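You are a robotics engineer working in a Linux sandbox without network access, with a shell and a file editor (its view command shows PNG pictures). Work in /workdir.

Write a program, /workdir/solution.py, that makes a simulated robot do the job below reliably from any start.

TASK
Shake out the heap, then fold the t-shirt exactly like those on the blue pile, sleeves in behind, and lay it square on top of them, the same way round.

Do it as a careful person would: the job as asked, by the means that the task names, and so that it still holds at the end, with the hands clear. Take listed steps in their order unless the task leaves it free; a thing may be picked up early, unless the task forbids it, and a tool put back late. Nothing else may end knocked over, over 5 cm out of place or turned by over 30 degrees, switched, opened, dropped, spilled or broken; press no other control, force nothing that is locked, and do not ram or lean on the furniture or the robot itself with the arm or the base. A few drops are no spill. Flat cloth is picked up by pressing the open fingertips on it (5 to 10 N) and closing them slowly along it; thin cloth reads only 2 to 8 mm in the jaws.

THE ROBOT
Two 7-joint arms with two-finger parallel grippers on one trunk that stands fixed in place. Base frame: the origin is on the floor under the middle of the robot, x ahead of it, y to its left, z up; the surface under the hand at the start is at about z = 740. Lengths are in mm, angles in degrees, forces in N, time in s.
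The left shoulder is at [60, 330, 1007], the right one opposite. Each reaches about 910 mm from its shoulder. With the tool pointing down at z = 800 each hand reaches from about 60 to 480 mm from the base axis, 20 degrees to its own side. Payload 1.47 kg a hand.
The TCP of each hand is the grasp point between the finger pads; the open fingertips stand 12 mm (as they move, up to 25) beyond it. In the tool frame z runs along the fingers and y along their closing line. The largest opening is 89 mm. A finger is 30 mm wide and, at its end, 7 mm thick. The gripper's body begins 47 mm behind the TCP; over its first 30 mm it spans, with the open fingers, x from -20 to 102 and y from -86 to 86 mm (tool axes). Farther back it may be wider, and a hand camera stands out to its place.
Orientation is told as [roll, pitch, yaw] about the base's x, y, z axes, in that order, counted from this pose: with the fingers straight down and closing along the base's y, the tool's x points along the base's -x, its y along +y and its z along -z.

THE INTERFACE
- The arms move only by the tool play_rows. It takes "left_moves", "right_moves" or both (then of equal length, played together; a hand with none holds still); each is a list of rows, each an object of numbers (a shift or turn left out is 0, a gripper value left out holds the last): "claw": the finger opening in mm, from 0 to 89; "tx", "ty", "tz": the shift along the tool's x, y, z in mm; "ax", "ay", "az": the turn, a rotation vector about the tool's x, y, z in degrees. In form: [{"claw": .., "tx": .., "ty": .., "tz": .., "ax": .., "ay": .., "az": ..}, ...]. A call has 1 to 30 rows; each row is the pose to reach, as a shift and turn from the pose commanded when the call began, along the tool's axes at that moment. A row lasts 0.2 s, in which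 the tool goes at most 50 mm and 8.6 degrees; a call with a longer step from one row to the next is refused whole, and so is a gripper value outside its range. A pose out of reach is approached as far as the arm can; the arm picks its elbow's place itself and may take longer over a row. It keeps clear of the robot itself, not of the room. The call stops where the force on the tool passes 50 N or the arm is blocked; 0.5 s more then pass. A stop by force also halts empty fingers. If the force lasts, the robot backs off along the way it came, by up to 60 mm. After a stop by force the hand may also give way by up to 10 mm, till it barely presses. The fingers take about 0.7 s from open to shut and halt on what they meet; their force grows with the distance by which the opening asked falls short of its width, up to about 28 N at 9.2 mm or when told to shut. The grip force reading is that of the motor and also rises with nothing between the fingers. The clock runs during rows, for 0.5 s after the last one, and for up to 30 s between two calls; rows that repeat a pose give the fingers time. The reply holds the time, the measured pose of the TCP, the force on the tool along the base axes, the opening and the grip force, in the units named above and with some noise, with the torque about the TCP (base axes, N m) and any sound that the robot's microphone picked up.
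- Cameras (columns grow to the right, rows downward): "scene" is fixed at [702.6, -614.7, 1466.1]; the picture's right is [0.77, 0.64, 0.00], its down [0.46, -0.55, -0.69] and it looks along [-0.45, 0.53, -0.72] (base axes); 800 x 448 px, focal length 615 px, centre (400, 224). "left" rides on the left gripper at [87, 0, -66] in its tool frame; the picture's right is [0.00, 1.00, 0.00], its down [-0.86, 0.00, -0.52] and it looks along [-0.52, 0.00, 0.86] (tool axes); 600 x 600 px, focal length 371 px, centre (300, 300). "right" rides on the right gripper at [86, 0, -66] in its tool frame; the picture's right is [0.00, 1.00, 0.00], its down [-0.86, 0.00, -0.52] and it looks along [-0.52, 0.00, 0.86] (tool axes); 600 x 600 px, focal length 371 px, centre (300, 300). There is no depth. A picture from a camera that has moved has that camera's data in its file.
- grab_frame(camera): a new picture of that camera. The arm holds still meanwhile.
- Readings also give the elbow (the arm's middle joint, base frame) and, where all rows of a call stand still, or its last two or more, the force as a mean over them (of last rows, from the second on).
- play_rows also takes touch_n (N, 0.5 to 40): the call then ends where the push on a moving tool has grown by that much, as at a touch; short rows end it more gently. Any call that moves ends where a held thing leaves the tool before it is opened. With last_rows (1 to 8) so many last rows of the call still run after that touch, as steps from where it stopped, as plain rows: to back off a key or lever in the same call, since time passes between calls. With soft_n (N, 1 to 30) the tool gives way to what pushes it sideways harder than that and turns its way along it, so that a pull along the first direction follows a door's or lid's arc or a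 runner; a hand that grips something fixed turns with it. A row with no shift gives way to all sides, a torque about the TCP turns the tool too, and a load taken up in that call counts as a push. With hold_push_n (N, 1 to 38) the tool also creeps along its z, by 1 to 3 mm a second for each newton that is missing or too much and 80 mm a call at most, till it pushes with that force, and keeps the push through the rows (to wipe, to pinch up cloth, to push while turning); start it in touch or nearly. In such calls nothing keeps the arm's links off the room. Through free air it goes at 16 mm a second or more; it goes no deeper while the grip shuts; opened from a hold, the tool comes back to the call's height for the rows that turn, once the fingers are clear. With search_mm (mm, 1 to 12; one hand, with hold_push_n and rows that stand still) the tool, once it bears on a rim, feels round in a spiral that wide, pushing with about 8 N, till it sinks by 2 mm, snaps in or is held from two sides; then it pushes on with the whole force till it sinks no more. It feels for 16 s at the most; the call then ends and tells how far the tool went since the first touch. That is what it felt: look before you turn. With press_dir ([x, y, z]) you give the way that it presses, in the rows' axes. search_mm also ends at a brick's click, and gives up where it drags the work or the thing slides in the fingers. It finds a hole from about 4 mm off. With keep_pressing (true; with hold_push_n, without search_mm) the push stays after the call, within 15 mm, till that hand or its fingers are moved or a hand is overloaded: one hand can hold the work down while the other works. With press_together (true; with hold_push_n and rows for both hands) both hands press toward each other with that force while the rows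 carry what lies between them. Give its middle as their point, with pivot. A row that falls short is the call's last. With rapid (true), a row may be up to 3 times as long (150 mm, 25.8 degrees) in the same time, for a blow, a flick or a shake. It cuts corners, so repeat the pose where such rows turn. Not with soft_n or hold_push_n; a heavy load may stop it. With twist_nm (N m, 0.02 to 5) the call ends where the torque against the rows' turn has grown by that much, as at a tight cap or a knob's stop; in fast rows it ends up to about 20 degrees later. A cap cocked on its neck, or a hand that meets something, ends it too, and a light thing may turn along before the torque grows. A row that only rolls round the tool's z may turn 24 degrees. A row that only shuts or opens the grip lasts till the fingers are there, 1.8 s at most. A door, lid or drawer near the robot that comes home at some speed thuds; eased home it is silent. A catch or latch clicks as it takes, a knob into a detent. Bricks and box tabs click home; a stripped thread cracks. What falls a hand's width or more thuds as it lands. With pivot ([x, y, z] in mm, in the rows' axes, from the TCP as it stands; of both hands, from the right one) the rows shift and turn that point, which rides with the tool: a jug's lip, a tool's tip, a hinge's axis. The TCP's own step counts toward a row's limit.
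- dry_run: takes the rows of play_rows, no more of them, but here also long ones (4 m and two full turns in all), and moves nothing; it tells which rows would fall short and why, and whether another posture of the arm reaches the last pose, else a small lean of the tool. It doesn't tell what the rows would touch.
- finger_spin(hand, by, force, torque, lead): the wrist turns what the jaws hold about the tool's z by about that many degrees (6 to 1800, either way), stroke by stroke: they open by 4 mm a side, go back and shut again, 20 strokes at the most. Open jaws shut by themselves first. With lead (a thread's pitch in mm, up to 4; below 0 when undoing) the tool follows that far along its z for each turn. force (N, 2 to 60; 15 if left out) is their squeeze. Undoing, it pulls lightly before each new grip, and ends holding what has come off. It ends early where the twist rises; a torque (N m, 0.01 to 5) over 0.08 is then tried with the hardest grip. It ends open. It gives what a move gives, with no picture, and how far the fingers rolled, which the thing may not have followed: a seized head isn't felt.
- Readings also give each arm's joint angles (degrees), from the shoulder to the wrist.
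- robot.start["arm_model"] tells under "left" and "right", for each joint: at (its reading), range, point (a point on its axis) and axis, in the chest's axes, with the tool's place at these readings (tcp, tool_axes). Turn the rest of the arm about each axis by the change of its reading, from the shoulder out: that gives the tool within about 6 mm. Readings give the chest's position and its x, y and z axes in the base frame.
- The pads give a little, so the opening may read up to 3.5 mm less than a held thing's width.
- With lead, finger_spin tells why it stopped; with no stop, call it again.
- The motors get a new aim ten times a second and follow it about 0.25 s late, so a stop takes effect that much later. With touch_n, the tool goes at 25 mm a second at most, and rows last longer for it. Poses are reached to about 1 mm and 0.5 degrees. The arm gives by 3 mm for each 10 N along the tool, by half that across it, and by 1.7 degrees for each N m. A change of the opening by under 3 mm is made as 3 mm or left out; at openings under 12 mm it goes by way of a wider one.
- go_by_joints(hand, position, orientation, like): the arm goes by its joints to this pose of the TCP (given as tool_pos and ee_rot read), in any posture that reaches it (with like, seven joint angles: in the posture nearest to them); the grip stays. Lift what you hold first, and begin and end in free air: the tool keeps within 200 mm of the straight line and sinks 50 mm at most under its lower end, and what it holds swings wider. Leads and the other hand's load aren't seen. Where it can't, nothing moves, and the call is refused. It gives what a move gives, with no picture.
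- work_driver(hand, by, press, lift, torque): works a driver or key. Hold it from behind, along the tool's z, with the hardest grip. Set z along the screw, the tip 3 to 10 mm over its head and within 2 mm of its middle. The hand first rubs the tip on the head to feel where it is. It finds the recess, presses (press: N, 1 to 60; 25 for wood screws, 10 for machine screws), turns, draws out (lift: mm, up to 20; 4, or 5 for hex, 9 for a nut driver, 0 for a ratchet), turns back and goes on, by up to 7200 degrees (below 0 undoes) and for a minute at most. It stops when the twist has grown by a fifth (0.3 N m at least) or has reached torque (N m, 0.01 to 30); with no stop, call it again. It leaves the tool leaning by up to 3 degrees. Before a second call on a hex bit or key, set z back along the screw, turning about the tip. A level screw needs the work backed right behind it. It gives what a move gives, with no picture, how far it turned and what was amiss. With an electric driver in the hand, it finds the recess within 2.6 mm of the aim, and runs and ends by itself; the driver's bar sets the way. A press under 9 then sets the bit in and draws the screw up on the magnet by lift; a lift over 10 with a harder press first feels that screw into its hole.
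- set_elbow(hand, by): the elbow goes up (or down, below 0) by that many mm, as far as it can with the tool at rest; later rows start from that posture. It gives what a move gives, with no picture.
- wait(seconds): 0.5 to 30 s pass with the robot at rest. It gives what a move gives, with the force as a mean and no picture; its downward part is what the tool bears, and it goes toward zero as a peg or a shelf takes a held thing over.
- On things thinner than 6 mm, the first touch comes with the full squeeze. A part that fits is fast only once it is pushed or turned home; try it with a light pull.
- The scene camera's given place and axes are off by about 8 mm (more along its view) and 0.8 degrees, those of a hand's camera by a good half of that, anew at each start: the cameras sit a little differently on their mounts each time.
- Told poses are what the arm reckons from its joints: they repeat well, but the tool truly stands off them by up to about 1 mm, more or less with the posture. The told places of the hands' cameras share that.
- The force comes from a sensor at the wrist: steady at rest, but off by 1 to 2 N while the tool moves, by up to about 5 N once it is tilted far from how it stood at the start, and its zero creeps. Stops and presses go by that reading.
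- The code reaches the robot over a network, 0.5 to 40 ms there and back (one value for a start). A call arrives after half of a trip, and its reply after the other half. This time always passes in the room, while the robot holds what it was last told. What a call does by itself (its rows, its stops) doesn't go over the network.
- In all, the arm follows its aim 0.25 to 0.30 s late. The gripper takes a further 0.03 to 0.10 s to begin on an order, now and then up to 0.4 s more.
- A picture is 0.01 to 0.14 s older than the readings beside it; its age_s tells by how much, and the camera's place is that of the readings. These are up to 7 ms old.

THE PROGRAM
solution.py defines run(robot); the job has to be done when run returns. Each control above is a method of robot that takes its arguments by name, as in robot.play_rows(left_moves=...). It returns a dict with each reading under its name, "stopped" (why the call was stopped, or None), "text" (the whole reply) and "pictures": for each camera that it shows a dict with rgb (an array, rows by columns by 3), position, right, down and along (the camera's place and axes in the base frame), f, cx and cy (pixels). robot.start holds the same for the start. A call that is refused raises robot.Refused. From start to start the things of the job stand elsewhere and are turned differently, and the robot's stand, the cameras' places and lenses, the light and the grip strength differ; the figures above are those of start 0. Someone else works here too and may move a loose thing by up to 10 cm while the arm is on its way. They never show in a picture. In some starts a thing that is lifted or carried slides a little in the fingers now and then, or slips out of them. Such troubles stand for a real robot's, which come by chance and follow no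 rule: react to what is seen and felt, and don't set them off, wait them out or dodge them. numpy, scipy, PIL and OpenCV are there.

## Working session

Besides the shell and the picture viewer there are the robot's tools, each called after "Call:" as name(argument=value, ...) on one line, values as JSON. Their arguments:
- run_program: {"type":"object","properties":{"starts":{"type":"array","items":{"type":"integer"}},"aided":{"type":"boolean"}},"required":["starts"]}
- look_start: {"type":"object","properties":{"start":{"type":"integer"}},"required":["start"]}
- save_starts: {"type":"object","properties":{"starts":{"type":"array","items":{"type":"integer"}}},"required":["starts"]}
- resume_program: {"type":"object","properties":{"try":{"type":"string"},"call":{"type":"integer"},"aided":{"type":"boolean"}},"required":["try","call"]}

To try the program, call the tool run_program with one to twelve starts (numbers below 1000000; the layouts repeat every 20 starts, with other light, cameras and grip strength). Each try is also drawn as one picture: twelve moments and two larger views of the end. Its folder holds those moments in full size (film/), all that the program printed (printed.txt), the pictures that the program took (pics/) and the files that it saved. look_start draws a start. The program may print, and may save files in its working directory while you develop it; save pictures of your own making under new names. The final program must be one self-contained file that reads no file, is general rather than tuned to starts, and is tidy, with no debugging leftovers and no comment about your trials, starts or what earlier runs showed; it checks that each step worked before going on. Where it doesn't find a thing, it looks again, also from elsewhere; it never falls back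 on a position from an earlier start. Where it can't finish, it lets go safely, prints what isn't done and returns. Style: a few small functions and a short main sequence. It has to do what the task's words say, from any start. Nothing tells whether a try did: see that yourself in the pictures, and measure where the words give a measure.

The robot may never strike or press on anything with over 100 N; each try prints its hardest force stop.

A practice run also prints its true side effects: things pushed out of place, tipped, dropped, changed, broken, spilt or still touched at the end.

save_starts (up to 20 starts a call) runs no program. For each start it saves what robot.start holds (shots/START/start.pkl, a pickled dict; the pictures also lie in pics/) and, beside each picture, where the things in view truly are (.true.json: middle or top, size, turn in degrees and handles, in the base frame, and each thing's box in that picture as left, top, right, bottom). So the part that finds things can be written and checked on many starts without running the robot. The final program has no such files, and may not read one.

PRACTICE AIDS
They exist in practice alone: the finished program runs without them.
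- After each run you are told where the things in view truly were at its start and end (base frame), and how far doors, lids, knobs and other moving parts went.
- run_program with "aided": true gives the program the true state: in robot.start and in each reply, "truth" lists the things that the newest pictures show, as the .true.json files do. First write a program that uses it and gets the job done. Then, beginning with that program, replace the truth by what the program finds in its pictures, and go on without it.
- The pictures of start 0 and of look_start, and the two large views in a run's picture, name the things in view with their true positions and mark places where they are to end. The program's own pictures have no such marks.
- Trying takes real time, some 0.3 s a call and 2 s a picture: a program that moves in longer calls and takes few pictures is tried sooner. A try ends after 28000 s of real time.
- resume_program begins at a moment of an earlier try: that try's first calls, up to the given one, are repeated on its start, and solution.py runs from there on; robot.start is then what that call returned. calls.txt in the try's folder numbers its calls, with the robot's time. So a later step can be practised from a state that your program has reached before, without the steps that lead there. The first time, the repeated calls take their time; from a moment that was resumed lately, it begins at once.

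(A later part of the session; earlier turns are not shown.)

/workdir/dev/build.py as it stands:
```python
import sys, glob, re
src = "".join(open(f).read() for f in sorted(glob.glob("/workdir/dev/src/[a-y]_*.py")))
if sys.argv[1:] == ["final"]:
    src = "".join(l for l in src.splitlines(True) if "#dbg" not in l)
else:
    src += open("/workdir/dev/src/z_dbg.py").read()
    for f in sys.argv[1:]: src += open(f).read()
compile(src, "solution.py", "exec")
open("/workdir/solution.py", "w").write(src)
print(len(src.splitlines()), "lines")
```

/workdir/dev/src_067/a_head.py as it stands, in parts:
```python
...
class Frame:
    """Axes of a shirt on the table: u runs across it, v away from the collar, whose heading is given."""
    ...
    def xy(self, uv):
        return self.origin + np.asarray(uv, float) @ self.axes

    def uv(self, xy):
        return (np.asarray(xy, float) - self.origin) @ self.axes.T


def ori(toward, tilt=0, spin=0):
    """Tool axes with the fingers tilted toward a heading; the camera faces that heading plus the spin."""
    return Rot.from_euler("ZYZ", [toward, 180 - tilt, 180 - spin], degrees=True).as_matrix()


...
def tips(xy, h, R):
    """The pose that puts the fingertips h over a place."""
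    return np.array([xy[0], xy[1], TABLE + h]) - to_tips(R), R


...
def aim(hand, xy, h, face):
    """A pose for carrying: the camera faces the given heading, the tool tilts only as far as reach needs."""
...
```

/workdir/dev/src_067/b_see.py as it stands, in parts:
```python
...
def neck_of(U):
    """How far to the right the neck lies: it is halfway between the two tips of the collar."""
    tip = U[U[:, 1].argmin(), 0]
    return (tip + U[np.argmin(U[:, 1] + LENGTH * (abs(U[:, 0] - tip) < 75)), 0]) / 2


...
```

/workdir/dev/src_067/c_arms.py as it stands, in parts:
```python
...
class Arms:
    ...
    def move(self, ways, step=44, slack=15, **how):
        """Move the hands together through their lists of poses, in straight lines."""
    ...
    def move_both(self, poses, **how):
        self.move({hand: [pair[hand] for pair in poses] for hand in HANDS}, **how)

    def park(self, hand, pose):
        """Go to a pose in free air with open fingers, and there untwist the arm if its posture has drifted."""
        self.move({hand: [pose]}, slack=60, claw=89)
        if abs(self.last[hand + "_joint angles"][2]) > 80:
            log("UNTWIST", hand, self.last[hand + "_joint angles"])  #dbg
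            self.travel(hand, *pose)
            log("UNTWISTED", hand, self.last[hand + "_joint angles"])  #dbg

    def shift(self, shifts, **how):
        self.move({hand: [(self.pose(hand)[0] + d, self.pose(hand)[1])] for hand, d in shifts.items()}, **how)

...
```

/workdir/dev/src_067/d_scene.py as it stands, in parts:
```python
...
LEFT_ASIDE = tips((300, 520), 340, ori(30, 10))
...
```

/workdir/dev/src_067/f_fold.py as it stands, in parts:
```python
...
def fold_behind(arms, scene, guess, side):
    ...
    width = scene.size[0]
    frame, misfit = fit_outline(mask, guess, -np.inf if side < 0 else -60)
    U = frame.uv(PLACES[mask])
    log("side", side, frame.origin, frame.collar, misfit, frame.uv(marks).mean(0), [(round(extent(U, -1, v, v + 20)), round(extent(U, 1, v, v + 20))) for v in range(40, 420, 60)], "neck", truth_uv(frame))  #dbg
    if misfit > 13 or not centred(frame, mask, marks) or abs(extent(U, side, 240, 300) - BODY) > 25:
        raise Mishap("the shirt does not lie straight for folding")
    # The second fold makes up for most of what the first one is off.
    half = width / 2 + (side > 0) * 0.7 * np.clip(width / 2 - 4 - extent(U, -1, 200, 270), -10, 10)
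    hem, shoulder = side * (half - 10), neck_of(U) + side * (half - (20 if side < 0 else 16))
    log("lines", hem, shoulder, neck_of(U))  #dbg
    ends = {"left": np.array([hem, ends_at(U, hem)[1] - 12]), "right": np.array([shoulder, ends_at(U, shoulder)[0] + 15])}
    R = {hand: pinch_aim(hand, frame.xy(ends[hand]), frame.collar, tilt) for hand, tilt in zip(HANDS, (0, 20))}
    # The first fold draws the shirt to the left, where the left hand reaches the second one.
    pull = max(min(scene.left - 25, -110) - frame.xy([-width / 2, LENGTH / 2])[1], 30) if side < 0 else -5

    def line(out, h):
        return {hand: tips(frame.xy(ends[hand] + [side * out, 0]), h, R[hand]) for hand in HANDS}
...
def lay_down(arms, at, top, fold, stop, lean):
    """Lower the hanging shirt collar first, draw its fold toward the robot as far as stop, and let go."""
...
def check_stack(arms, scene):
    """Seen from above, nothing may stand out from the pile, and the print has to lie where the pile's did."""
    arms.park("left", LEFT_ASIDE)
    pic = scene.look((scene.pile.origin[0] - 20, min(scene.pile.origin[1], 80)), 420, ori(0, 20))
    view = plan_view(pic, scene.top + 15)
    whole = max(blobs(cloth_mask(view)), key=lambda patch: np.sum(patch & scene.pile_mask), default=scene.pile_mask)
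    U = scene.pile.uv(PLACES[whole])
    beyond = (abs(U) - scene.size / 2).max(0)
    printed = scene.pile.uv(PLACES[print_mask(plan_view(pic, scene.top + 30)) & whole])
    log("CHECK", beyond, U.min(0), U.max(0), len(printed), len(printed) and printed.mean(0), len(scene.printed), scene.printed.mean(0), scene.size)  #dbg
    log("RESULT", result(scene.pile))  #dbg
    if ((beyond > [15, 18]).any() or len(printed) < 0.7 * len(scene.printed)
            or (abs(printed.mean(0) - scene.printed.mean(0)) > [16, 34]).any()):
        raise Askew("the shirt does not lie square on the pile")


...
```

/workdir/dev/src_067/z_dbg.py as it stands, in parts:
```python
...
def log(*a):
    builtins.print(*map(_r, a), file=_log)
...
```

View /tmp/p.png

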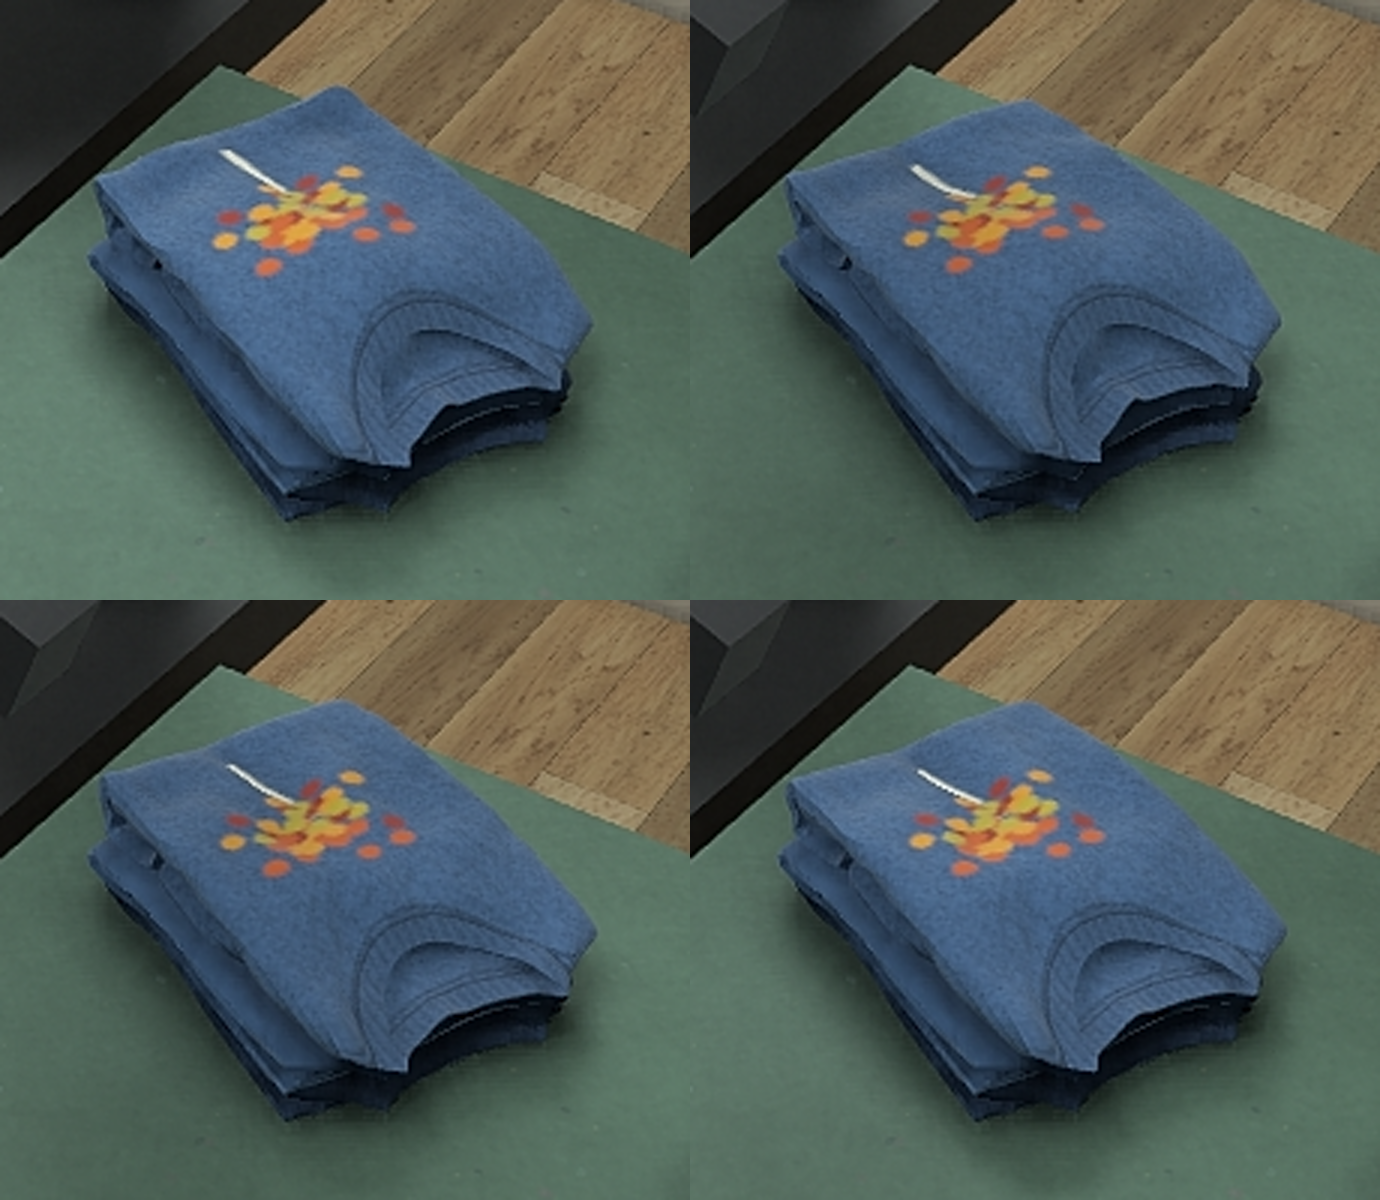

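```bash
cd /workdir; cat > dev/x5.py <<'EOF'

PILE = Frame((370, 54), -113 + 90)
def state(arms, tag):
    got = arms.robot.grab_frame(camera="scene")
    T = got.get("truth") or []
    t = next((t for t in T if "own_corners" in t), None)
    cv2.imwrite(f"pat_{tag}.png", got["pictures"]["scene"]["rgb"][..., ::-1])
    log("STATE", tag, t and (t["top_z"], t["centre"][2], [[*PILE.uv(c[:2]).round(), c[2]] for c in t["corners"]], PILE.uv(t["neck"][:2]).round()))
def run(robot):
    arms = Arms(robot)
    pile, top = PILE, 39
    state(arms, "0")
    roll = np.clip((pile.origin[1] - 30) / 7, -5, 8)
    at = partial(holding, {"left": -64, "right": 56}, roll, pile)
    arms.move({"right": [at(0, top + 190, 0, True)["right"]]}, claw=50)
    arms.move({"left": [at(0, top + 190, 0, True)["left"]]}, claw=50)
    def pats(at, vs, h):
        for v in vs:
            arms.move_both([at(v, top + 60, 0), at(v, top + h, 0)], step=25)
            log("pat", v, h, arms.last["left_wrist_force"], arms.last["right_wrist_force"])
            arms.move_both([at(v, top + 60, 0)], step=25)
        arms.move_both([at(-200, top + 290, 0, True)], slack=100)
    pats(at, (70, 0, -45), 14)
    state(arms, "1")
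    pats(at, (75, 40, -25), 9)
    state(arms, "2")
    arms.park("right", tips((380, -350), 340, ori(0, 10)))
    R = ori(pile.collar)
    for v in (70, 0, -40):
        R = ori(pile.collar, 0, 90)
        arms.move({"left": [tips(pile.xy([0, v]), top + h, R) for h in (70, 9)]}, step=25, claw=50)
        log("pat", v, arms.last["left_wrist_force"])
        arms.move({"left": [tips(pile.xy([0, v]), top + 70, R)]}, step=25)
    arms.park("left", LEFT_ASIDE)
    state(arms, "3")
EOF
python3 dev/build.py dev/x5.py
```

```text
878 lines
```

Call:
resume_program(try="067_start200", call=262, aided=true)

```text
start 200: the program ran to its end; ended at 670 s after 28 calls; force stops 0; side effects: none; picture: runs/069_start200/film.png
truly, at the start (base frame, mm): blue painting t-shirt middle [512.0, -259.0, 772.0], its own corners (two of the hem, then the upper outer ends) [[591.0, -254.0, 741.0], [519.0, -263.0, 741.0], [463.0, -161.0, 741.0], [567.0, -336.0, 741.0]], the middle of its top edge [428.0, -237.0, 745.0], 21% lying open; folded painting t-shirt middle [370.0, 54.0, 771.0], turned -113.0 degrees; folded painting t-shirt middle [379.0, 58.0, 750.0], turned -116.0 degrees
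truly, at the end (base frame, mm): blue painting t-shirt middle [355.0, 72.0, 794.0], its own corners (two of the hem, then the upper outer ends) [[427.0, 87.0, 795.0], [401.0, 7.0, 786.0], [404.0, 41.0, 788.0], [416.0, 92.0, 790.0]], the middle of its top edge [464.0, 18.0, 783.0], 29% lying open
```

```bash
cd /workdir; cat > dev/patshow.py <<'EOF'
import cv2,numpy as np,sys,glob
T=[cv2.resize(cv2.imread(f)[90:290,400:630],None,fx=3,fy=3,interpolation=cv2.INTER_CUBIC) for f in sorted(glob.glob(f'/workdir/runs/{sys.argv[1]}/pat_*.png'))]
T+=[0*T[0]]*(-len(T)%2)
cv2.imwrite('/tmp/p.png',np.vstack([np.hstack(T[k:k+2]) for k in range(0,len(T),2)]))
EOF
grep -v '^#' runs/069_start200/log.txt | cut -c1-400; python3 dev/patshow.py 069_start200
```

```text
STATE 0 [821.0, 797.0, [[75.0, 112.0, 802.0], [72.0, -104.0, 792.0], [-101.0, -91.0, 784.0], [-93.0, 114.0, 802.0]], [-3.0, -100.0]]
pat 70 14 [0.8, 0.3, 2.2] [0.0, 0.2, 0.1]
pat 0 14 [0.4, 0.1, 1.8] [0.2, 0.7, 0.8]
pat -45 14 [0.6, 0.1, 1.2] [-0.2, 1.0, 0.6]
STATE 1 [818.0, 795.0, [[75.0, 118.0, 793.0], [72.0, -105.0, 792.0], [-102.0, -91.0, 784.0], [-94.0, 116.0, 796.0]], [-3.0, -100.0]]
pat 75 9 [0.1, 1.0, 5.1] [0.2, 0.6, 2.1]
pat 40 9 [0.6, 0.8, 4.1] [0.0, -0.1, 2.0]
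pat -25 9 [0.5, 0.3, 3.3] [0.7, 0.7, 1.9]
STATE 2 [817.0, 794.0, [[75.0, 119.0, 791.0], [73.0, -102.0, 794.0], [-101.0, -91.0, 783.0], [-94.0, 118.0, 792.0]], [-3.0, -102.0]]
pat 70 [0.9, 0.9, 3.6]
pat 0 [0.8, 0.7, 5.4]
pat -40 [-0.6, 0.7, 5.8]
STATE 3 [814.0, 794.0, [[75.0, 119.0, 792.0], [72.0, -103.0, 794.0], [-101.0, -91.0, 783.0], [-94.0, 119.0, 792.0]], [-4.0, -101.0]]
```

View /tmp/p.png

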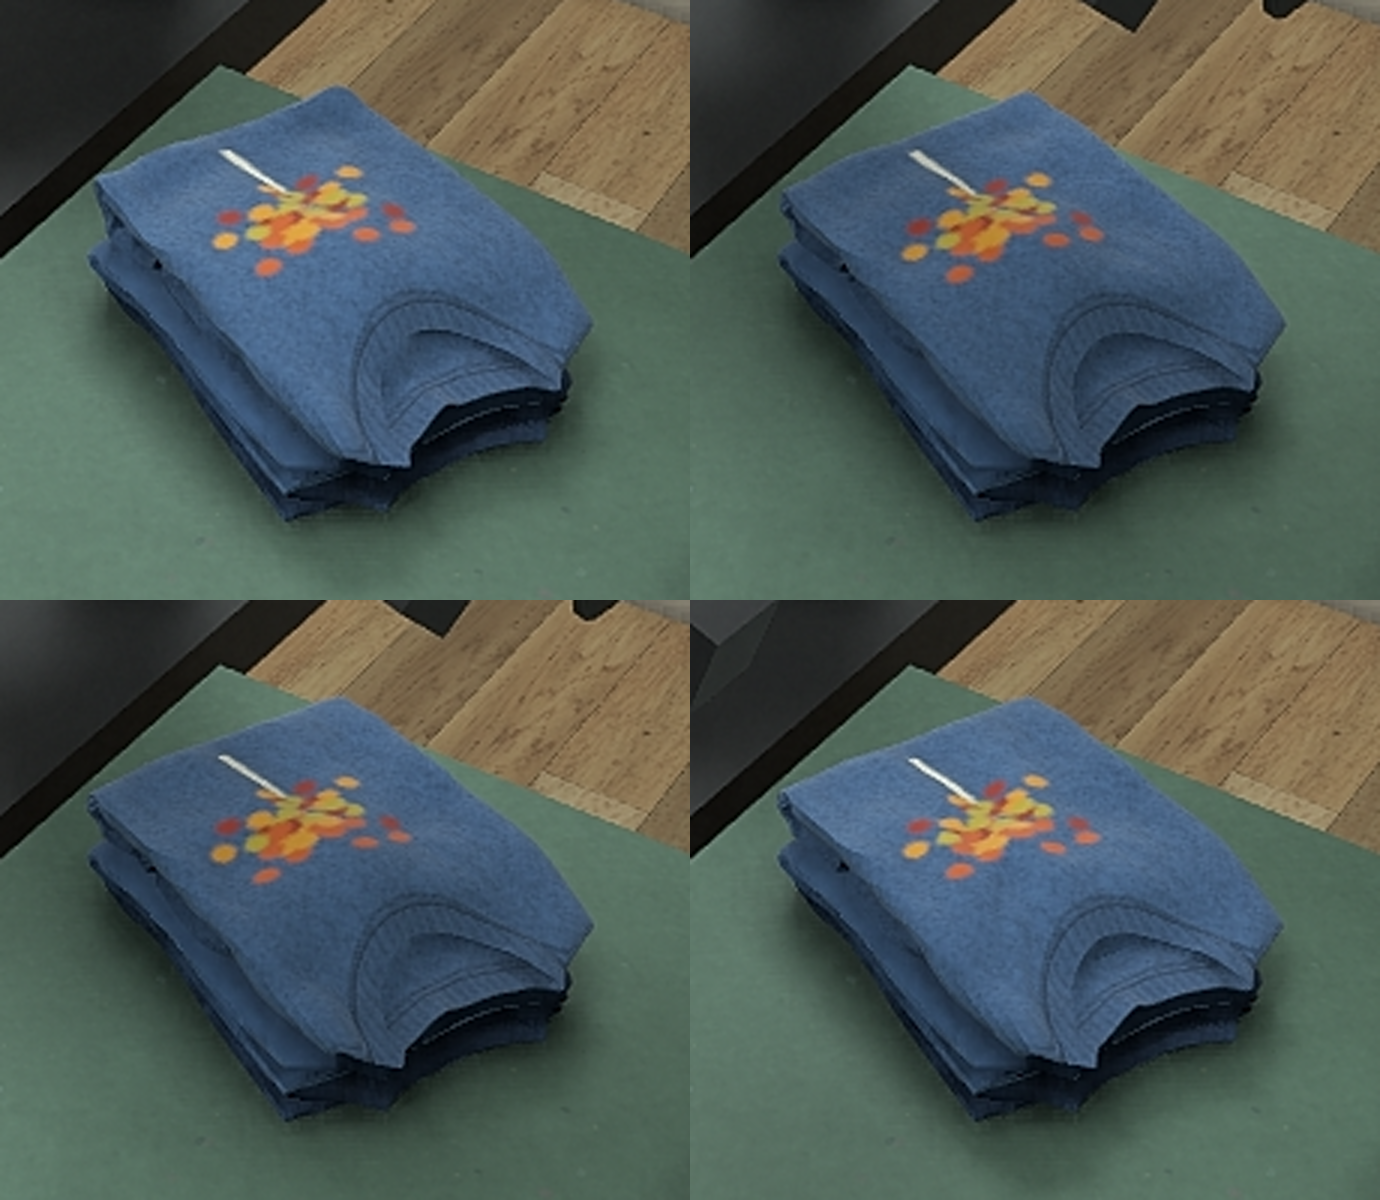

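```bash
cd /workdir; grep -h -A1 "touch" runs/066_start1*/log.txt | grep -m3 touch | cut -c1-200; for d in runs/066_start1*; do grep -m1 touch $d/log.txt | grep -o "l \[[^]]*\]"; grep CHECK $d/log.txt | tail -1 | grep -o "\[[^]]*\]$"; done | paste - -; sed -n '/^def lay_down/,/^def check_stack/p' dev/src/f_fold.py
```

```text
#6 [13s 15] touch_n stopped in row 3 (left hand): touch; the commanded pose now li | l [376, 54, 42] F[0.0, -0.3, 0.0] w0.0 g18 j[28, 4, 13, 144, -18, 25, 57]
#27 [51s 49] touch_n stopped in row 2 (right hand): touch; the commanded pose now l | r [462, -160, 1] F[-0.1, 0.2, 1.7] w49.9 g0 j[30, 15, -6, 136, 4, 28, -83]
#40 [217s 83] touch_n stopped in row 2 (left hand): touch; the commanded pose now li | l [415, -115, 1] F[-0.2, -0.3, 1.6] w49.9 g0 j[51, 34, 1, 104, -1, 41, -27]
l [376, 54, 42]	[189.09, 228.98]
l [420, 49, 41]	[187.88, 227.86]
l [371, -15, 41]	[186.92, 229.15]
l [431, 165, 41]	[186.37, 228.5]
l [440, 127, 41]	[186.58, 228.67]
l [354, 71, 41]	[186.07, 228.09]
l [373, 40, 42]	[186.58, 230.3]
l [482, 63, 40]	[186.9, 228.08]
l [460, 147, 42]	[187.13, 230.17]
l [394, 4, 42]	[189.33, 229.79]
l [423, 116, 41]	[186.78, 228.77]
l [478, 157, 41]	[186.02, 227.41]
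def lay_down(arms, at, top, fold, stop, lean):
    """Lower the hanging shirt collar first, draw its fold toward the robot as far as stop, and let go."""
    arms.move_both([at(stop - fold, top + fold - 10, max(lean - 10, 0), True), at(stop - 90, top + 89, lean / 2, True),
                    at(stop - 30, top + 29, lean), at(stop, top + 22, lean)], step=20)
    # The far fingers stay against the fold while the hands open, and tip it over.
    away = [at(stop + dv, top + 22 + dv / 4, lean) for dv in (0, 0, 8, 18, 30, 38)]
    arms.play({hand: [pair[hand] for pair in away] for hand in HANDS}, [20, 25, 35, 45, 50, 50])
    arms.move_both([at(stop + 25, top + 110, lean / 2), at(0, top + 190, 0, True)], slack=100)


def stack(arms, scene):
    """Lift the shirt across its middle, so that the lower half hangs behind, and lay it on the pile."""
    scene.find_pile_again()
    top, (width, length) = scene.top - 3, scene.size
    pile = Frame(scene.pile.xy([-4, -3]), scene.pile.collar + 2)  # the hanging collar trails to the right of the hands
    frame, U = find_strip(scene, width)
    fold, stop, roll = length + 7, length / 2 - 16, np.clip((pile.origin[1] - 30) / 7, -5, 8)
    # Upright fingers well inside the edges take the folded sides along, and keep them shut while the shirt hangs.
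    across = {hand: side * max(extent(U, side, fold - 20, fold + 20) - 32, 50) for hand, side in zip(HANDS, (-1, 1))}
    on_shirt, on_pile = (partial(holding, across, roll, place) for place in (frame, pile))
    lean = next((lean for lean in range(22, -10, -4)
                 if all(in_reach(hand, *pose) for hand, pose in on_pile(stop + 30, top + 28, lean).items())), -10)
    tools = side_by_side(frame.collar, roll, 9, 0)
    arms.pinch({hand: (frame.xy([u, fold]), tools[hand]) for hand, u in across.items()}, 54)
    high, rise = top + fold + 25, max(fold - 40, frame.origin[0] - 500)
    arms.move_both([on_shirt(fold - 5, 50, 0), on_shirt(fold - 15, 100, 0, True), on_shirt(rise, high, 0, True),
                    on_pile(stop - fold, high, max(lean - 10, 0), True)], step=22)
    arms.check_hold(HANDS)
    log("lean", lean, roll, across)  #dbg
    try:
        lay_down(arms, on_pile, top, fold, stop, lean)
    except Mishap:  # the check that follows tells whether the shirt lies well all the same
        log("LANDING MISHAP")  #dbg
        arms.let_go(HANDS, 50)


def check_stack(arms, scene):
```

```bash
cd /workdir; python3 - <<'EOF'
p='dev/src/f_fold.py'; s=open(p).read()
def rep(a,b):
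    global s
    assert s.count(a)==1,a
    s=s.replace(a,b)
rep("(20 if side < 0 else 16)","(20 if side < 0 else 14)")
rep("Frame(scene.pile.xy([-4, -3]), scene.pile.collar + 2)","Frame(scene.pile.origin, scene.pile.collar + 2)")
rep("length + 7, length / 2 - 16,","length - 6, length / 2 - 27,")
rep('''def stack(arms, scene):''','''def pat_flat(arms, scene):
    """Pat the shirt on the pile flat with the open fingertips, from its fold to its collar."""
    arms.shift({"right": [0, -200, 30]}, slack=100)
    for v in (70, 12, -46):
        arms.move({"left": [aim("left", scene.pile.xy([u, v]), scene.top + h, scene.pile.collar + 90)
                            for u in (60, 0, -60) for h in (68, 7, 7, 7, 68)]}, step=32, claw=50)


def stack(arms, scene):''')
rep('''        lay_down(arms, on_pile, top, fold, stop, lean)
''','''        lay_down(arms, on_pile, top, fold, stop, lean)
        pat_flat(arms, scene)
''')
rep('''nothing may stand out from the pile, and the print has to lie where the pile's did."""''','''nothing may stand out from the pile, and neck and print have to lie where the pile's did."""''')
rep('''    if ((beyond > [15, 18]).any() or len(printed) < 0.7 * len(scene.printed)
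''','''    if ((beyond > [15, 18]).any() or abs(neck_of(U)) > 19 or len(printed) < 0.7 * len(scene.printed)
''')
open(p,'w').write(s)
EOF
cat > dev/x5.py <<'EOF'

PILE = Frame((370, 54), -113 + 90)
def state(arms, tag):
    got = arms.robot.grab_frame(camera="scene")
    T = got.get("truth") or []
    t = next((t for t in T if "own_corners" in t), None)
    cv2.imwrite(f"pat_{tag}.png", got["pictures"]["scene"]["rgb"][..., ::-1])
    log("STATE", tag, t and (t["top_z"], t["centre"][2], [[*PILE.uv(c[:2]).round(), c[2]] for c in t["corners"]], PILE.uv(t["neck"][:2]).round()))
class Fake: pile, top = Frame(PILE.xy([-3, 4]), PILE.collar), 42
def run(robot):
    arms = Arms(robot)
    pile, top = PILE, 39
    roll = np.clip((pile.origin[1] - 30) / 7, -5, 8)
    at = partial(holding, {"left": -64, "right": 56}, roll, pile)
    arms.move({"right": [at(0, top + 190, 0, True)["right"]]}, claw=50)
    arms.move({"left": [at(0, top + 190, 0, True)["left"]]}, claw=50)
    pat_flat(arms, Fake)
    arms.park("left", LEFT_ASIDE)
    arms.park("right", tips(pile.origin - [20, 0], 420, ori(0, 20)))
    state(arms, "1")
    robot.grab_frame(camera="right")
EOF
python3 dev/build.py dev/x5.py
```

```text
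873 lines
```

Call:
resume_program(try="067_start200", call=262, aided=true)

```text
start 200: the program ran to its end; ended at 653 s after 10 calls; force stops 0; side effects: none; picture: runs/070_start200/film.png
truly, at the start (base frame, mm): blue painting t-shirt middle [512.0, -259.0, 772.0], its own corners (two of the hem, then the upper outer ends) [[591.0, -254.0, 741.0], [519.0, -263.0, 741.0], [463.0, -161.0, 741.0], [567.0, -336.0, 741.0]], the middle of its top edge [428.0, -237.0, 745.0], 21% lying open; folded painting t-shirt middle [370.0, 54.0, 771.0], turned -113.0 degrees; folded painting t-shirt middle [379.0, 58.0, 750.0], turned -116.0 degrees
truly, at the end (base frame, mm): blue painting t-shirt middle [355.0, 72.0, 794.0], its own corners (two of the hem, then the upper outer ends) [[425.0, 87.0, 795.0], [400.0, 6.0, 787.0], [403.0, 41.0, 788.0], [415.0, 91.0, 790.0]], the middle of its top edge [463.0, 18.0, 783.0], 29% lying open; folded painting t-shirt middle [370.0, 54.0, 771.0], turned -113.0 degrees; folded painting t-shirt middle [379.0, 58.0, 750.0], turned -116.0 degrees
```

```bash
cd /workdir; cut -c1-260 runs/070_start200/log.txt; python3 - <<'EOF'
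import cv2,numpy as np,glob
d='/workdir/runs/070_start200/'
a=cv2.resize(cv2.imread(d+'pat_1.png')[90:290,400:630],None,fx=3,fy=3,interpolation=cv2.INTER_CUBIC)
b=cv2.imread(sorted(glob.glob(d+'pics/*_right.png'))[-1])
cv2.imwrite('/tmp/p.png',np.hstack([a,b]))
EOF
```

```text
#1 [4s 622]  claw50  | r [346, -1, 229] F[-0.2, 0.1, -1.1] w49.9 g0 j[-12, -33, 51, 136, 44, 56, 128]
#2 [5s 625]  claw50  | l [397, 119, 229] F[0.9, 0.4, 0.5] w49.9 g0 j[35, -16, -8, 129, 12, 66, 89]
#3 [6s 627]   | r [345, -201, 259] F[0.0, 0.1, -0.6] w49.9 g0 j[-13, -47, 20, 147, 34, 73, 105]
#4 [29s 634]  claw50  | l [326, 139, 109] F[0.5, 0.7, 0.3] w49.9 g0 j[36, -20, -1, 154, 0, 46, 103]
#5 [50s 640]  claw50  | l [380, 119, 110] F[0.3, 0.0, 0.3] w49.9 g0 j[31, -9, 2, 143, 0, 46, 100]
#6 [69s 646]  claw50  | l [433, 95, 109] F[0.5, 0.4, 0.1] w49.9 g0 j[33, 2, 0, 131, 0, 47, 99]
#7 [70s 649]  claw89  | l [301, 520, 341] F[0.8, 0.2, 0.5] w88.9 g0 j[18, -53, -32, 129, -29, 90, 23]
#8 [72s 653]  claw89  | r [352, 54, 421] F[0.4, 0.1, -1.0] w88.9 g0 j[2, -8, 53, 90, -10, 83, 56]
STATE 1 [814.0, 794.0, [[75.0, 119.0, 791.0], [73.0, -101.0, 794.0], [-102.0, -89.0, 782.0], [-93.0, 118.0, 794.0]], [-3.0, -100.0]]
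```

View /tmp/p.png

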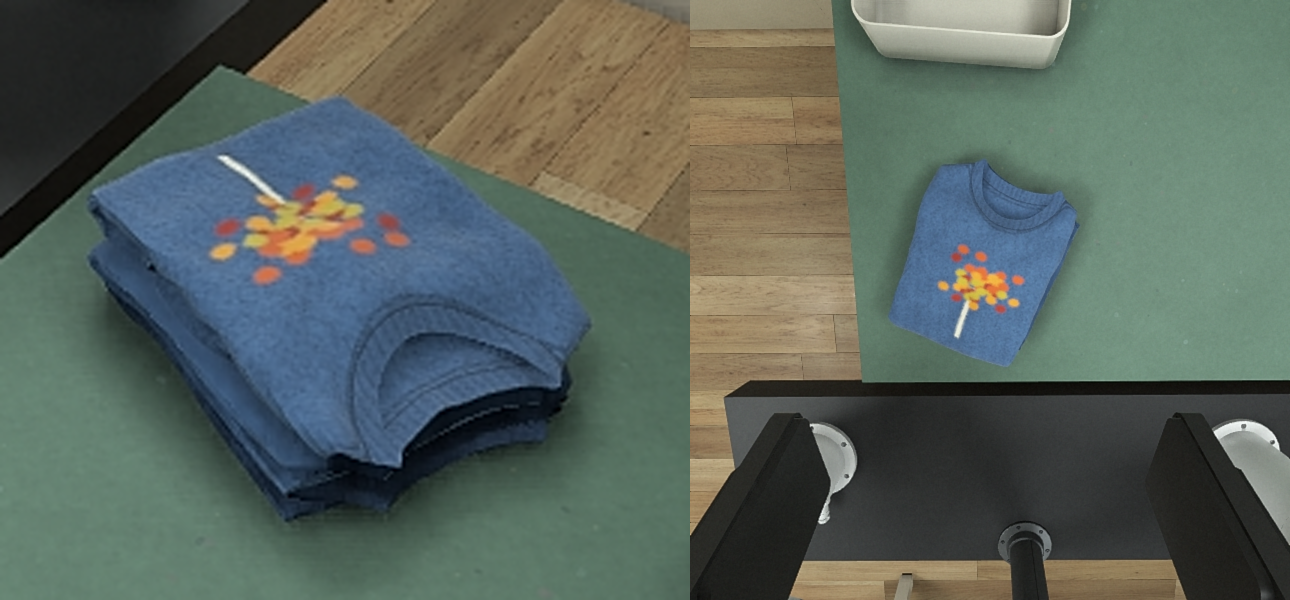

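```bash
cd /workdir; sed -i 's/plan_view(pic, scene.top + 30)) & whole/plan_view(pic, scene.top + 26)) \& whole/' dev/src/f_fold.py; python3 dev/build.py final; diff dev/final_067.py solution.py; cp solution.py dev/final_071.py; rm -rf dev/src_071; cp -r dev/src dev/src_071
```

```text
763 lines
637c637
<     hem, shoulder = side * (half - 10), neck_of(U) + side * (half - (20 if side < 0 else 16))
---
>     hem, shoulder = side * (half - 10), neck_of(U) + side * (half - (20 if side < 0 else 14))
688a689,696
> def pat_flat(arms, scene):
>     """Pat the shirt on the pile flat with the open fingertips, from its fold to its collar."""
>     arms.shift({"right": [0, -200, 30]}, slack=100)
>     for v in (70, 12, -46):
>         arms.move({"left": [aim("left", scene.pile.xy([u, v]), scene.top + h, scene.pile.collar + 90)
>                             for u in (60, 0, -60) for h in (68, 7, 7, 7, 68)]}, step=32, claw=50)
> 
> 
693c701
<     pile = Frame(scene.pile.xy([-4, -3]), scene.pile.collar + 2)  # the hanging collar trails to the right of the hands
---
>     pile = Frame(scene.pile.origin, scene.pile.collar + 2)  # the hanging collar trails to the right of the hands
695c703
<     fold, stop, roll = length + 7, length / 2 - 16, np.clip((pile.origin[1] - 30) / 7, -5, 8)
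---
>     fold, stop, roll = length - 6, length / 2 - 27, np.clip((pile.origin[1] - 30) / 7, -5, 8)
708a717
>         pat_flat(arms, scene)
714c723
<     """Seen from above, nothing may stand out from the pile, and the print has to lie where the pile's did."""
---
>     """Seen from above, nothing may stand out from the pile, and neck and print have to lie where the pile's did."""
721,722c730,731
<     printed = scene.pile.uv(PLACES[print_mask(plan_view(pic, scene.top + 30)) & whole])
<     if ((beyond > [15, 18]).any() or len(printed) < 0.7 * len(scene.printed)
---
>     printed = scene.pile.uv(PLACES[print_mask(plan_view(pic, scene.top + 26)) & whole])
>     if ((beyond > [15, 18]).any() or abs(neck_of(U)) > 19 or len(printed) < 0.7 * len(scene.printed)
```

Call:
run_program(starts=[212,213,214,215,216,217,218,219,220,221,222,223])

```text
start 212: the program ran to its end; ended at 1712 s after 698 calls; force stops 0; side effects: none; picture: runs/071_start212/film.png
truly, at the start (base frame, mm): blue painting t-shirt middle [515.0, -263.0, 775.0], its own corners (two of the hem, then the upper outer ends) [[508.0, -307.0, 741.0], [488.0, -257.0, 742.0], [505.0, -147.0, 741.0], [573.0, -303.0, 741.0]], the middle of its top edge [516.0, -233.0, 796.0], 18% lying open; folded painting t-shirt middle [345.0, 48.0, 771.0], turned -89.0 degrees; folded painting t-shirt middle [355.0, 52.0, 750.0], turned -91.0 degrees
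truly, at the end (base frame, mm): blue painting t-shirt middle [337.0, 57.0, 795.0], its own corners (two of the hem, then the upper outer ends) [[419.0, 85.0, 787.0], [416.0, 28.0, 785.0], [389.0, 51.0, 789.0], [371.0, 66.0, 789.0]], the middle of its top edge [449.0, 65.0, 783.0], 27% lying open; folded painting t-shirt middle [345.0, 48.0, 771.0], turned -89.0 degrees; folded painting t-shirt middle [355.0, 52.0, 750.0], turned -91.0 degrees
Starting over: the shirt does not lie square on the pile
Starting over: the shirt does not lie square on the pile

start 213: the program ran to its end; ended at 578 s after 247 calls; force stops 0; side effects: none; picture: runs/071_start213/film.png
truly, at the start (base frame, mm): blue painting t-shirt middle [615.0, -213.0, 775.0], its own corners (two of the hem, then the upper outer ends) [[608.0, -257.0, 741.0], [588.0, -207.0, 742.0], [605.0, -97.0, 741.0], [673.0, -253.0, 741.0]], the middle of its top edge [616.0, -183.0, 796.0], 18% lying open; folded painting t-shirt middle [468.0, 146.0, 771.0], turned -84.0 degrees; folded painting t-shirt middle [480.0, 154.0, 750.0], turned -87.0 degrees
truly, at the end (base frame, mm): blue painting t-shirt middle [458.0, 143.0, 794.0], its own corners (two of the hem, then the upper outer ends) [[564.0, 232.0, 790.0], [540.0, 95.0, 795.0], [500.0, 149.0, 787.0], [480.0, 182.0, 786.0]], the middle of its top edge [561.0, 147.0, 784.0], 27% lying open; folded painting t-shirt middle [468.0, 146.0, 771.0], turned -84.0 degrees; folded painting t-shirt middle [480.0, 154.0, 750.0], turned -87.0 degrees

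start 214: the program ran to its end; ended at 596 s after 249 calls; force stops 0; side effects: none; picture: runs/071_start214/film.png
truly, at the start (base frame, mm): blue painting t-shirt middle [515.0, -213.0, 775.0], its own corners (two of the hem, then the upper outer ends) [[508.0, -257.0, 741.0], [488.0, -207.0, 742.0], [505.0, -97.0, 741.0], [573.0, -253.0, 741.0]], the middle of its top edge [516.0, -183.0, 796.0], 18% lying open; folded painting t-shirt middle [397.0, 115.0, 771.0], turned -111.0 degrees; folded painting t-shirt middle [406.0, 118.0, 750.0], turned -114.0 degrees
truly, at the end (base frame, mm): blue painting t-shirt middle [385.0, 117.0, 794.0], its own corners (two of the hem, then the upper outer ends) [[495.0, 177.0, 791.0], [433.0, 49.0, 789.0], [428.0, 71.0, 791.0], [429.0, 104.0, 786.0]], the middle of its top edge [481.0, 76.0, 784.0], 29% lying open; folded painting t-shirt middle [397.0, 115.0, 771.0], turned -111.0 degrees; folded painting t-shirt middle [406.0, 118.0, 750.0], turned -114.0 degrees

start 215: the program ran to its end; ended at 618 s after 256 calls; force stops 0; side effects: none; picture: runs/071_start215/film.png
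truly, at the start (base frame, mm): blue painting t-shirt middle [515.0, -237.0, 775.0], its own corners (two of the hem, then the upper outer ends) [[522.0, -193.0, 741.0], [542.0, -243.0, 742.0], [525.0, -352.0, 741.0], [457.0, -197.0, 741.0]], the middle of its top edge [514.0, -267.0, 796.0], 18% lying open; folded painting t-shirt middle [398.0, 49.0, 771.0], turned -83.0 degrees; folded painting t-shirt middle [409.0, 58.0, 750.0], turned -86.0 degrees
truly, at the end (base frame, mm): blue painting t-shirt middle [385.0, 53.0, 795.0], its own corners (two of the hem, then the upper outer ends) [[461.0, 103.0, 784.0], [448.0, 13.0, 783.0], [445.0, 1.0, 791.0], [429.0, 46.0, 790.0]], the middle of its top edge [500.0, 62.0, 783.0], 27% lying open; folded painting t-shirt middle [398.0, 49.0, 771.0], turned -83.0 degrees; folded painting t-shirt middle [409.0, 58.0, 750.0], turned -86.0 degrees

start 216: the program ran to its end; ended at 633 s after 257 calls; force stops 0; side effects: none; picture: runs/071_start216/film.png
truly, at the start (base frame, mm): blue painting t-shirt middle [515.0, -237.0, 775.0], its own corners (two of the hem, then the upper outer ends) [[522.0, -193.0, 741.0], [542.0, -243.0, 742.0], [525.0, -352.0, 741.0], [457.0, -197.0, 741.0]], the middle of its top edge [514.0, -267.0, 796.0], 18% lying open; folded painting t-shirt middle [392.0, 6.0, 771.0], turned -104.0 degrees; folded painting t-shirt middle [402.0, 6.0, 750.0], turned -107.0 degrees
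truly, at the end (base frame, mm): blue painting t-shirt middle [382.0, 13.0, 794.0], its own corners (two of the hem, then the upper outer ends) [[482.0, 93.0, 745.0], [450.0, -45.0, 793.0], [421.0, 2.0, 785.0], [418.0, 29.0, 793.0]], the middle of its top edge [486.0, -26.0, 783.0], 29% lying open; folded painting t-shirt middle [392.0, 6.0, 771.0], turned -104.0 degrees; folded painting t-shirt middle [402.0, 6.0, 750.0], turned -107.0 degrees

start 217: the program ran to its end; ended at 516 s after 214 calls; force stops 0; side effects: none; picture: runs/071_start217/film.png
truly, at the start (base frame, mm): blue painting t-shirt middle [518.0, -241.0, 772.0], its own corners (two of the hem, then the upper outer ends) [[439.0, -245.0, 741.0], [511.0, -236.0, 741.0], [567.0, -339.0, 741.0], [463.0, -164.0, 741.0]], the middle of its top edge [602.0, -263.0, 745.0], 20% lying open; folded painting t-shirt middle [372.0, 12.0, 771.0], turned -97.0 degrees; folded painting t-shirt middle [382.0, 9.0, 750.0], turned -99.0 degrees
truly, at the end (base frame, mm): blue painting t-shirt middle [367.0, 18.0, 794.0], its own corners (two of the hem, then the upper outer ends) [[473.0, 67.0, 790.0], [420.0, -12.0, 801.0], [397.0, 8.0, 795.0], [389.0, 51.0, 795.0]], the middle of its top edge [465.0, 4.0, 785.0], 27% lying open; folded painting t-shirt middle [372.0, 12.0, 771.0], turned -97.0 degrees; folded painting t-shirt middle [382.0, 9.0, 750.0], turned -99.0 degrees

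start 218: the program ran to its end; ended at 580 s after 246 calls; force stops 0; side effects: none; picture: runs/071_start218/film.png
truly, at the start (base frame, mm): blue painting t-shirt middle [565.0, -163.0, 775.0], its own corners (two of the hem, then the upper outer ends) [[558.0, -207.0, 741.0], [538.0, -157.0, 742.0], [556.0, -47.0, 741.0], [623.0, -202.0, 741.0]], the middle of its top edge [566.0, -133.0, 796.0], 18% lying open; folded painting t-shirt middle [430.0, 110.0, 771.0], turned -78.0 degrees; folded painting t-shirt middle [441.0, 122.0, 750.0], turned -80.0 degrees
truly, at the end (base frame, mm): blue painting t-shirt middle [413.0, 117.0, 795.0], its own corners (two of the hem, then the upper outer ends) [[496.0, 180.0, 785.0], [491.0, 95.0, 785.0], [457.0, 138.0, 788.0], [441.0, 146.0, 795.0]], the middle of its top edge [521.0, 133.0, 785.0], 28% lying open; folded painting t-shirt middle [430.0, 110.0, 771.0], turned -78.0 degrees; folded painting t-shirt middle [441.0, 122.0, 750.0], turned -80.0 degrees

start 219: the program ran to its end; ended at 532 s after 214 calls; force stops 0; side effects: none; picture: runs/071_start219/film.png
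truly, at the start (base frame, mm): blue painting t-shirt middle [518.0, -241.0, 772.0], its own corners (two of the hem, then the upper outer ends) [[439.0, -245.0, 741.0], [511.0, -236.0, 741.0], [568.0, -339.0, 741.0], [463.0, -164.0, 741.0]], the middle of its top edge [602.0, -263.0, 745.0], 20% lying open; folded painting t-shirt middle [436.0, 58.0, 771.0], turned -105.0 degrees; folded painting t-shirt middle [446.0, 58.0, 750.0], turned -107.0 degrees
truly, at the end (base frame, mm): blue painting t-shirt middle [426.0, 57.0, 795.0], its own corners (two of the hem, then the upper outer ends) [[534.0, 94.0, 788.0], [478.0, -18.0, 785.0], [463.0, 7.0, 796.0], [442.0, 60.0, 793.0]], the middle of its top edge [537.0, 31.0, 783.0], 29% lying open; folded painting t-shirt middle [436.0, 58.0, 771.0], turned -105.0 degrees; folded painting t-shirt middle [446.0, 58.0, 750.0], turned -107.0 degrees

start 220: the program ran to its end; ended at 722 s after 289 calls; force stops 0; side effects: none; picture: runs/071_start220/film.png
truly, at the start (base frame, mm): blue painting t-shirt middle [512.0, -259.0, 772.0], its own corners (two of the hem, then the upper outer ends) [[591.0, -255.0, 741.0], [519.0, -264.0, 741.0], [463.0, -161.0, 741.0], [567.0, -336.0, 741.0]], the middle of its top edge [428.0, -237.0, 745.0], 21% lying open; folded painting t-shirt middle [370.0, 54.0, 771.0], turned -113.0 degrees; folded painting t-shirt middle [379.0, 58.0, 750.0], turned -116.0 degrees; washing basket middle [769.0, 73.0, 782.0], turned 86.0 degrees
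truly, at the end (base frame, mm): blue painting t-shirt middle [365.0, 58.0, 794.0], its own corners (two of the hem, then the upper outer ends) [[486.0, 70.0, 787.0], [432.0, -15.0, 786.0], [392.0, 25.0, 791.0], [401.0, 43.0, 792.0]], the middle of its top edge [463.0, 13.0, 783.0], 27% lying open; folded painting t-shirt middle [370.0, 54.0, 771.0], turned -113.0 degrees; folded painting t-shirt middle [379.0, 58.0, 750.0], turned -116.0 degrees

start 221: the program ran to its end; ended at 642 s after 271 calls; force stops 0; side effects: none; picture: runs/071_start221/film.png
truly, at the start (base frame, mm): blue painting t-shirt middle [512.0, -209.0, 772.0], its own corners (two of the hem, then the upper outer ends) [[591.0, -204.0, 741.0], [519.0, -213.0, 741.0], [463.0, -111.0, 741.0], [567.0, -286.0, 741.0]], the middle of its top edge [428.0, -187.0, 745.0], 21% lying open; folded painting t-shirt middle [422.0, 51.0, 771.0], turned -109.0 degrees; folded painting t-shirt middle [432.0, 54.0, 750.0], turned -112.0 degrees; washing basket middle [785.0, 124.0, 782.0], turned 92.0 degrees
truly, at the end (base frame, mm): blue painting t-shirt middle [410.0, 59.0, 793.0], its own corners (two of the hem, then the upper outer ends) [[498.0, 74.0, 798.0], [456.0, 6.0, 794.0], [444.0, 39.0, 788.0], [450.0, 54.0, 787.0]], the middle of its top edge [516.0, 20.0, 783.0], 29% lying open; folded painting t-shirt middle [422.0, 51.0, 771.0], turned -109.0 degrees; folded painting t-shirt middle [432.0, 54.0, 750.0], turned -112.0 degrees

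start 222: the program ran to its end; ended at 607 s after 251 calls; force stops 0; side effects: none; picture: runs/071_start222/film.png
truly, at the start (base frame, mm): blue painting t-shirt middle [515.0, -263.0, 775.0], its own corners (two of the hem, then the upper outer ends) [[508.0, -307.0, 741.0], [488.0, -257.0, 742.0], [505.0, -147.0, 741.0], [573.0, -303.0, 741.0]], the middle of its top edge [516.0, -233.0, 796.0], 18% lying open; folded painting t-shirt middle [400.0, 73.0, 771.0], turned -82.0 degrees; folded painting t-shirt middle [411.0, 83.0, 750.0], turned -85.0 degrees; washing basket middle [755.0, 97.0, 782.0], turned 82.0 degrees
truly, at the end (base frame, mm): blue painting t-shirt middle [386.0, 77.0, 795.0], its own corners (two of the hem, then the upper outer ends) [[460.0, 124.0, 790.0], [469.0, 38.0, 788.0], [441.0, 67.0, 784.0], [413.0, 116.0, 789.0]], the middle of its top edge [493.0, 94.0, 786.0], 28% lying open; folded painting t-shirt middle [400.0, 73.0, 771.0], turned -82.0 degrees; folded painting t-shirt middle [411.0, 83.0, 750.0], turned -85.0 degrees

start 223: the program ran to its end; ended at 1116 s after 459 calls; force stops 0; side effects: none; picture: runs/071_start223/film.png
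truly, at the start (base frame, mm): blue painting t-shirt middle [518.0, -291.0, 772.0], its own corners (two of the hem, then the upper outer ends) [[439.0, -295.0, 741.0], [511.0, -286.0, 741.0], [568.0, -389.0, 741.0], [463.0, -214.0, 741.0]], the middle of its top edge [602.0, -313.0, 745.0], 20% lying open; folded painting t-shirt middle [371.0, -23.0, 771.0], turned -75.0 degrees; folded painting t-shirt middle [381.0, -10.0, 750.0], turned -78.0 degrees
truly, at the end (base frame, mm): blue painting t-shirt middle [355.0, -25.0, 795.0], its own corners (two of the hem, then the upper outer ends) [[414.0, 32.0, 791.0], [429.0, -62.0, 794.0], [416.0, -40.0, 792.0], [381.0, 22.0, 795.0]], the middle of its top edge [465.0, 6.0, 783.0], 28% lying open; folded painting t-shirt middle [371.0, -23.0, 771.0], turned -75.0 degrees; folded painting t-shirt middle [381.0, -10.0, 750.0], turned -78.0 degrees
Starting over: the shirt does not lie square on the pile
```

```bash
cd /workdir; python3 dev/judge.py 071
```

```text
212 u -105.0 85.0 v -120.0 112.0 size [190. 232.] print [-6. 25.] pile print [-0. 36.]
213 u -95.0 97.0 v -112.0 111.0 size [192. 223.] print [ 1. 28.] pile print [-0. 34.]
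214 u -106.0 101.0 v -112.0 117.0 size [207. 229.] print [ 2. 30.] pile print [-0. 36.]
215 u -106.0 86.0 v -114.0 119.0 size [192. 234.] print [ 2. 26.] pile print [-1. 39.]
216 u -108.0 103.0 v -114.0 113.0 size [211. 226.] print [10. 28.] pile print [ 1. 36.]
217 u -108.0 88.0 v -116.0 110.0 size [196. 226.] print [-1. 22.] pile print [-2. 35.]
218 u -103.0 87.0 v -112.0 118.0 size [190. 230.] print [-12.  28.] pile print [-1. 36.]
219 u -97.0 104.0 v -120.0 114.0 size [201. 234.] print [ 7. 22.] pile print [ 0. 37.]
220 u -99.0 87.0 v -119.0 110.0 size [186. 230.] print [ 3. 28.] pile print [-0. 36.]
221 u -106.0 97.0 v -115.0 119.0 size [203. 234.] print [ 7. 31.] pile print [-2. 37.]
222 u -104.0 89.0 v -115.0 117.0 size [193. 232.] print [-4. 25.] pile print [-1. 35.]
223 u -98.0 91.0 v -113.0 121.0 size [190. 234.] print [-5. 29.] pile print [ 0. 38.]
```

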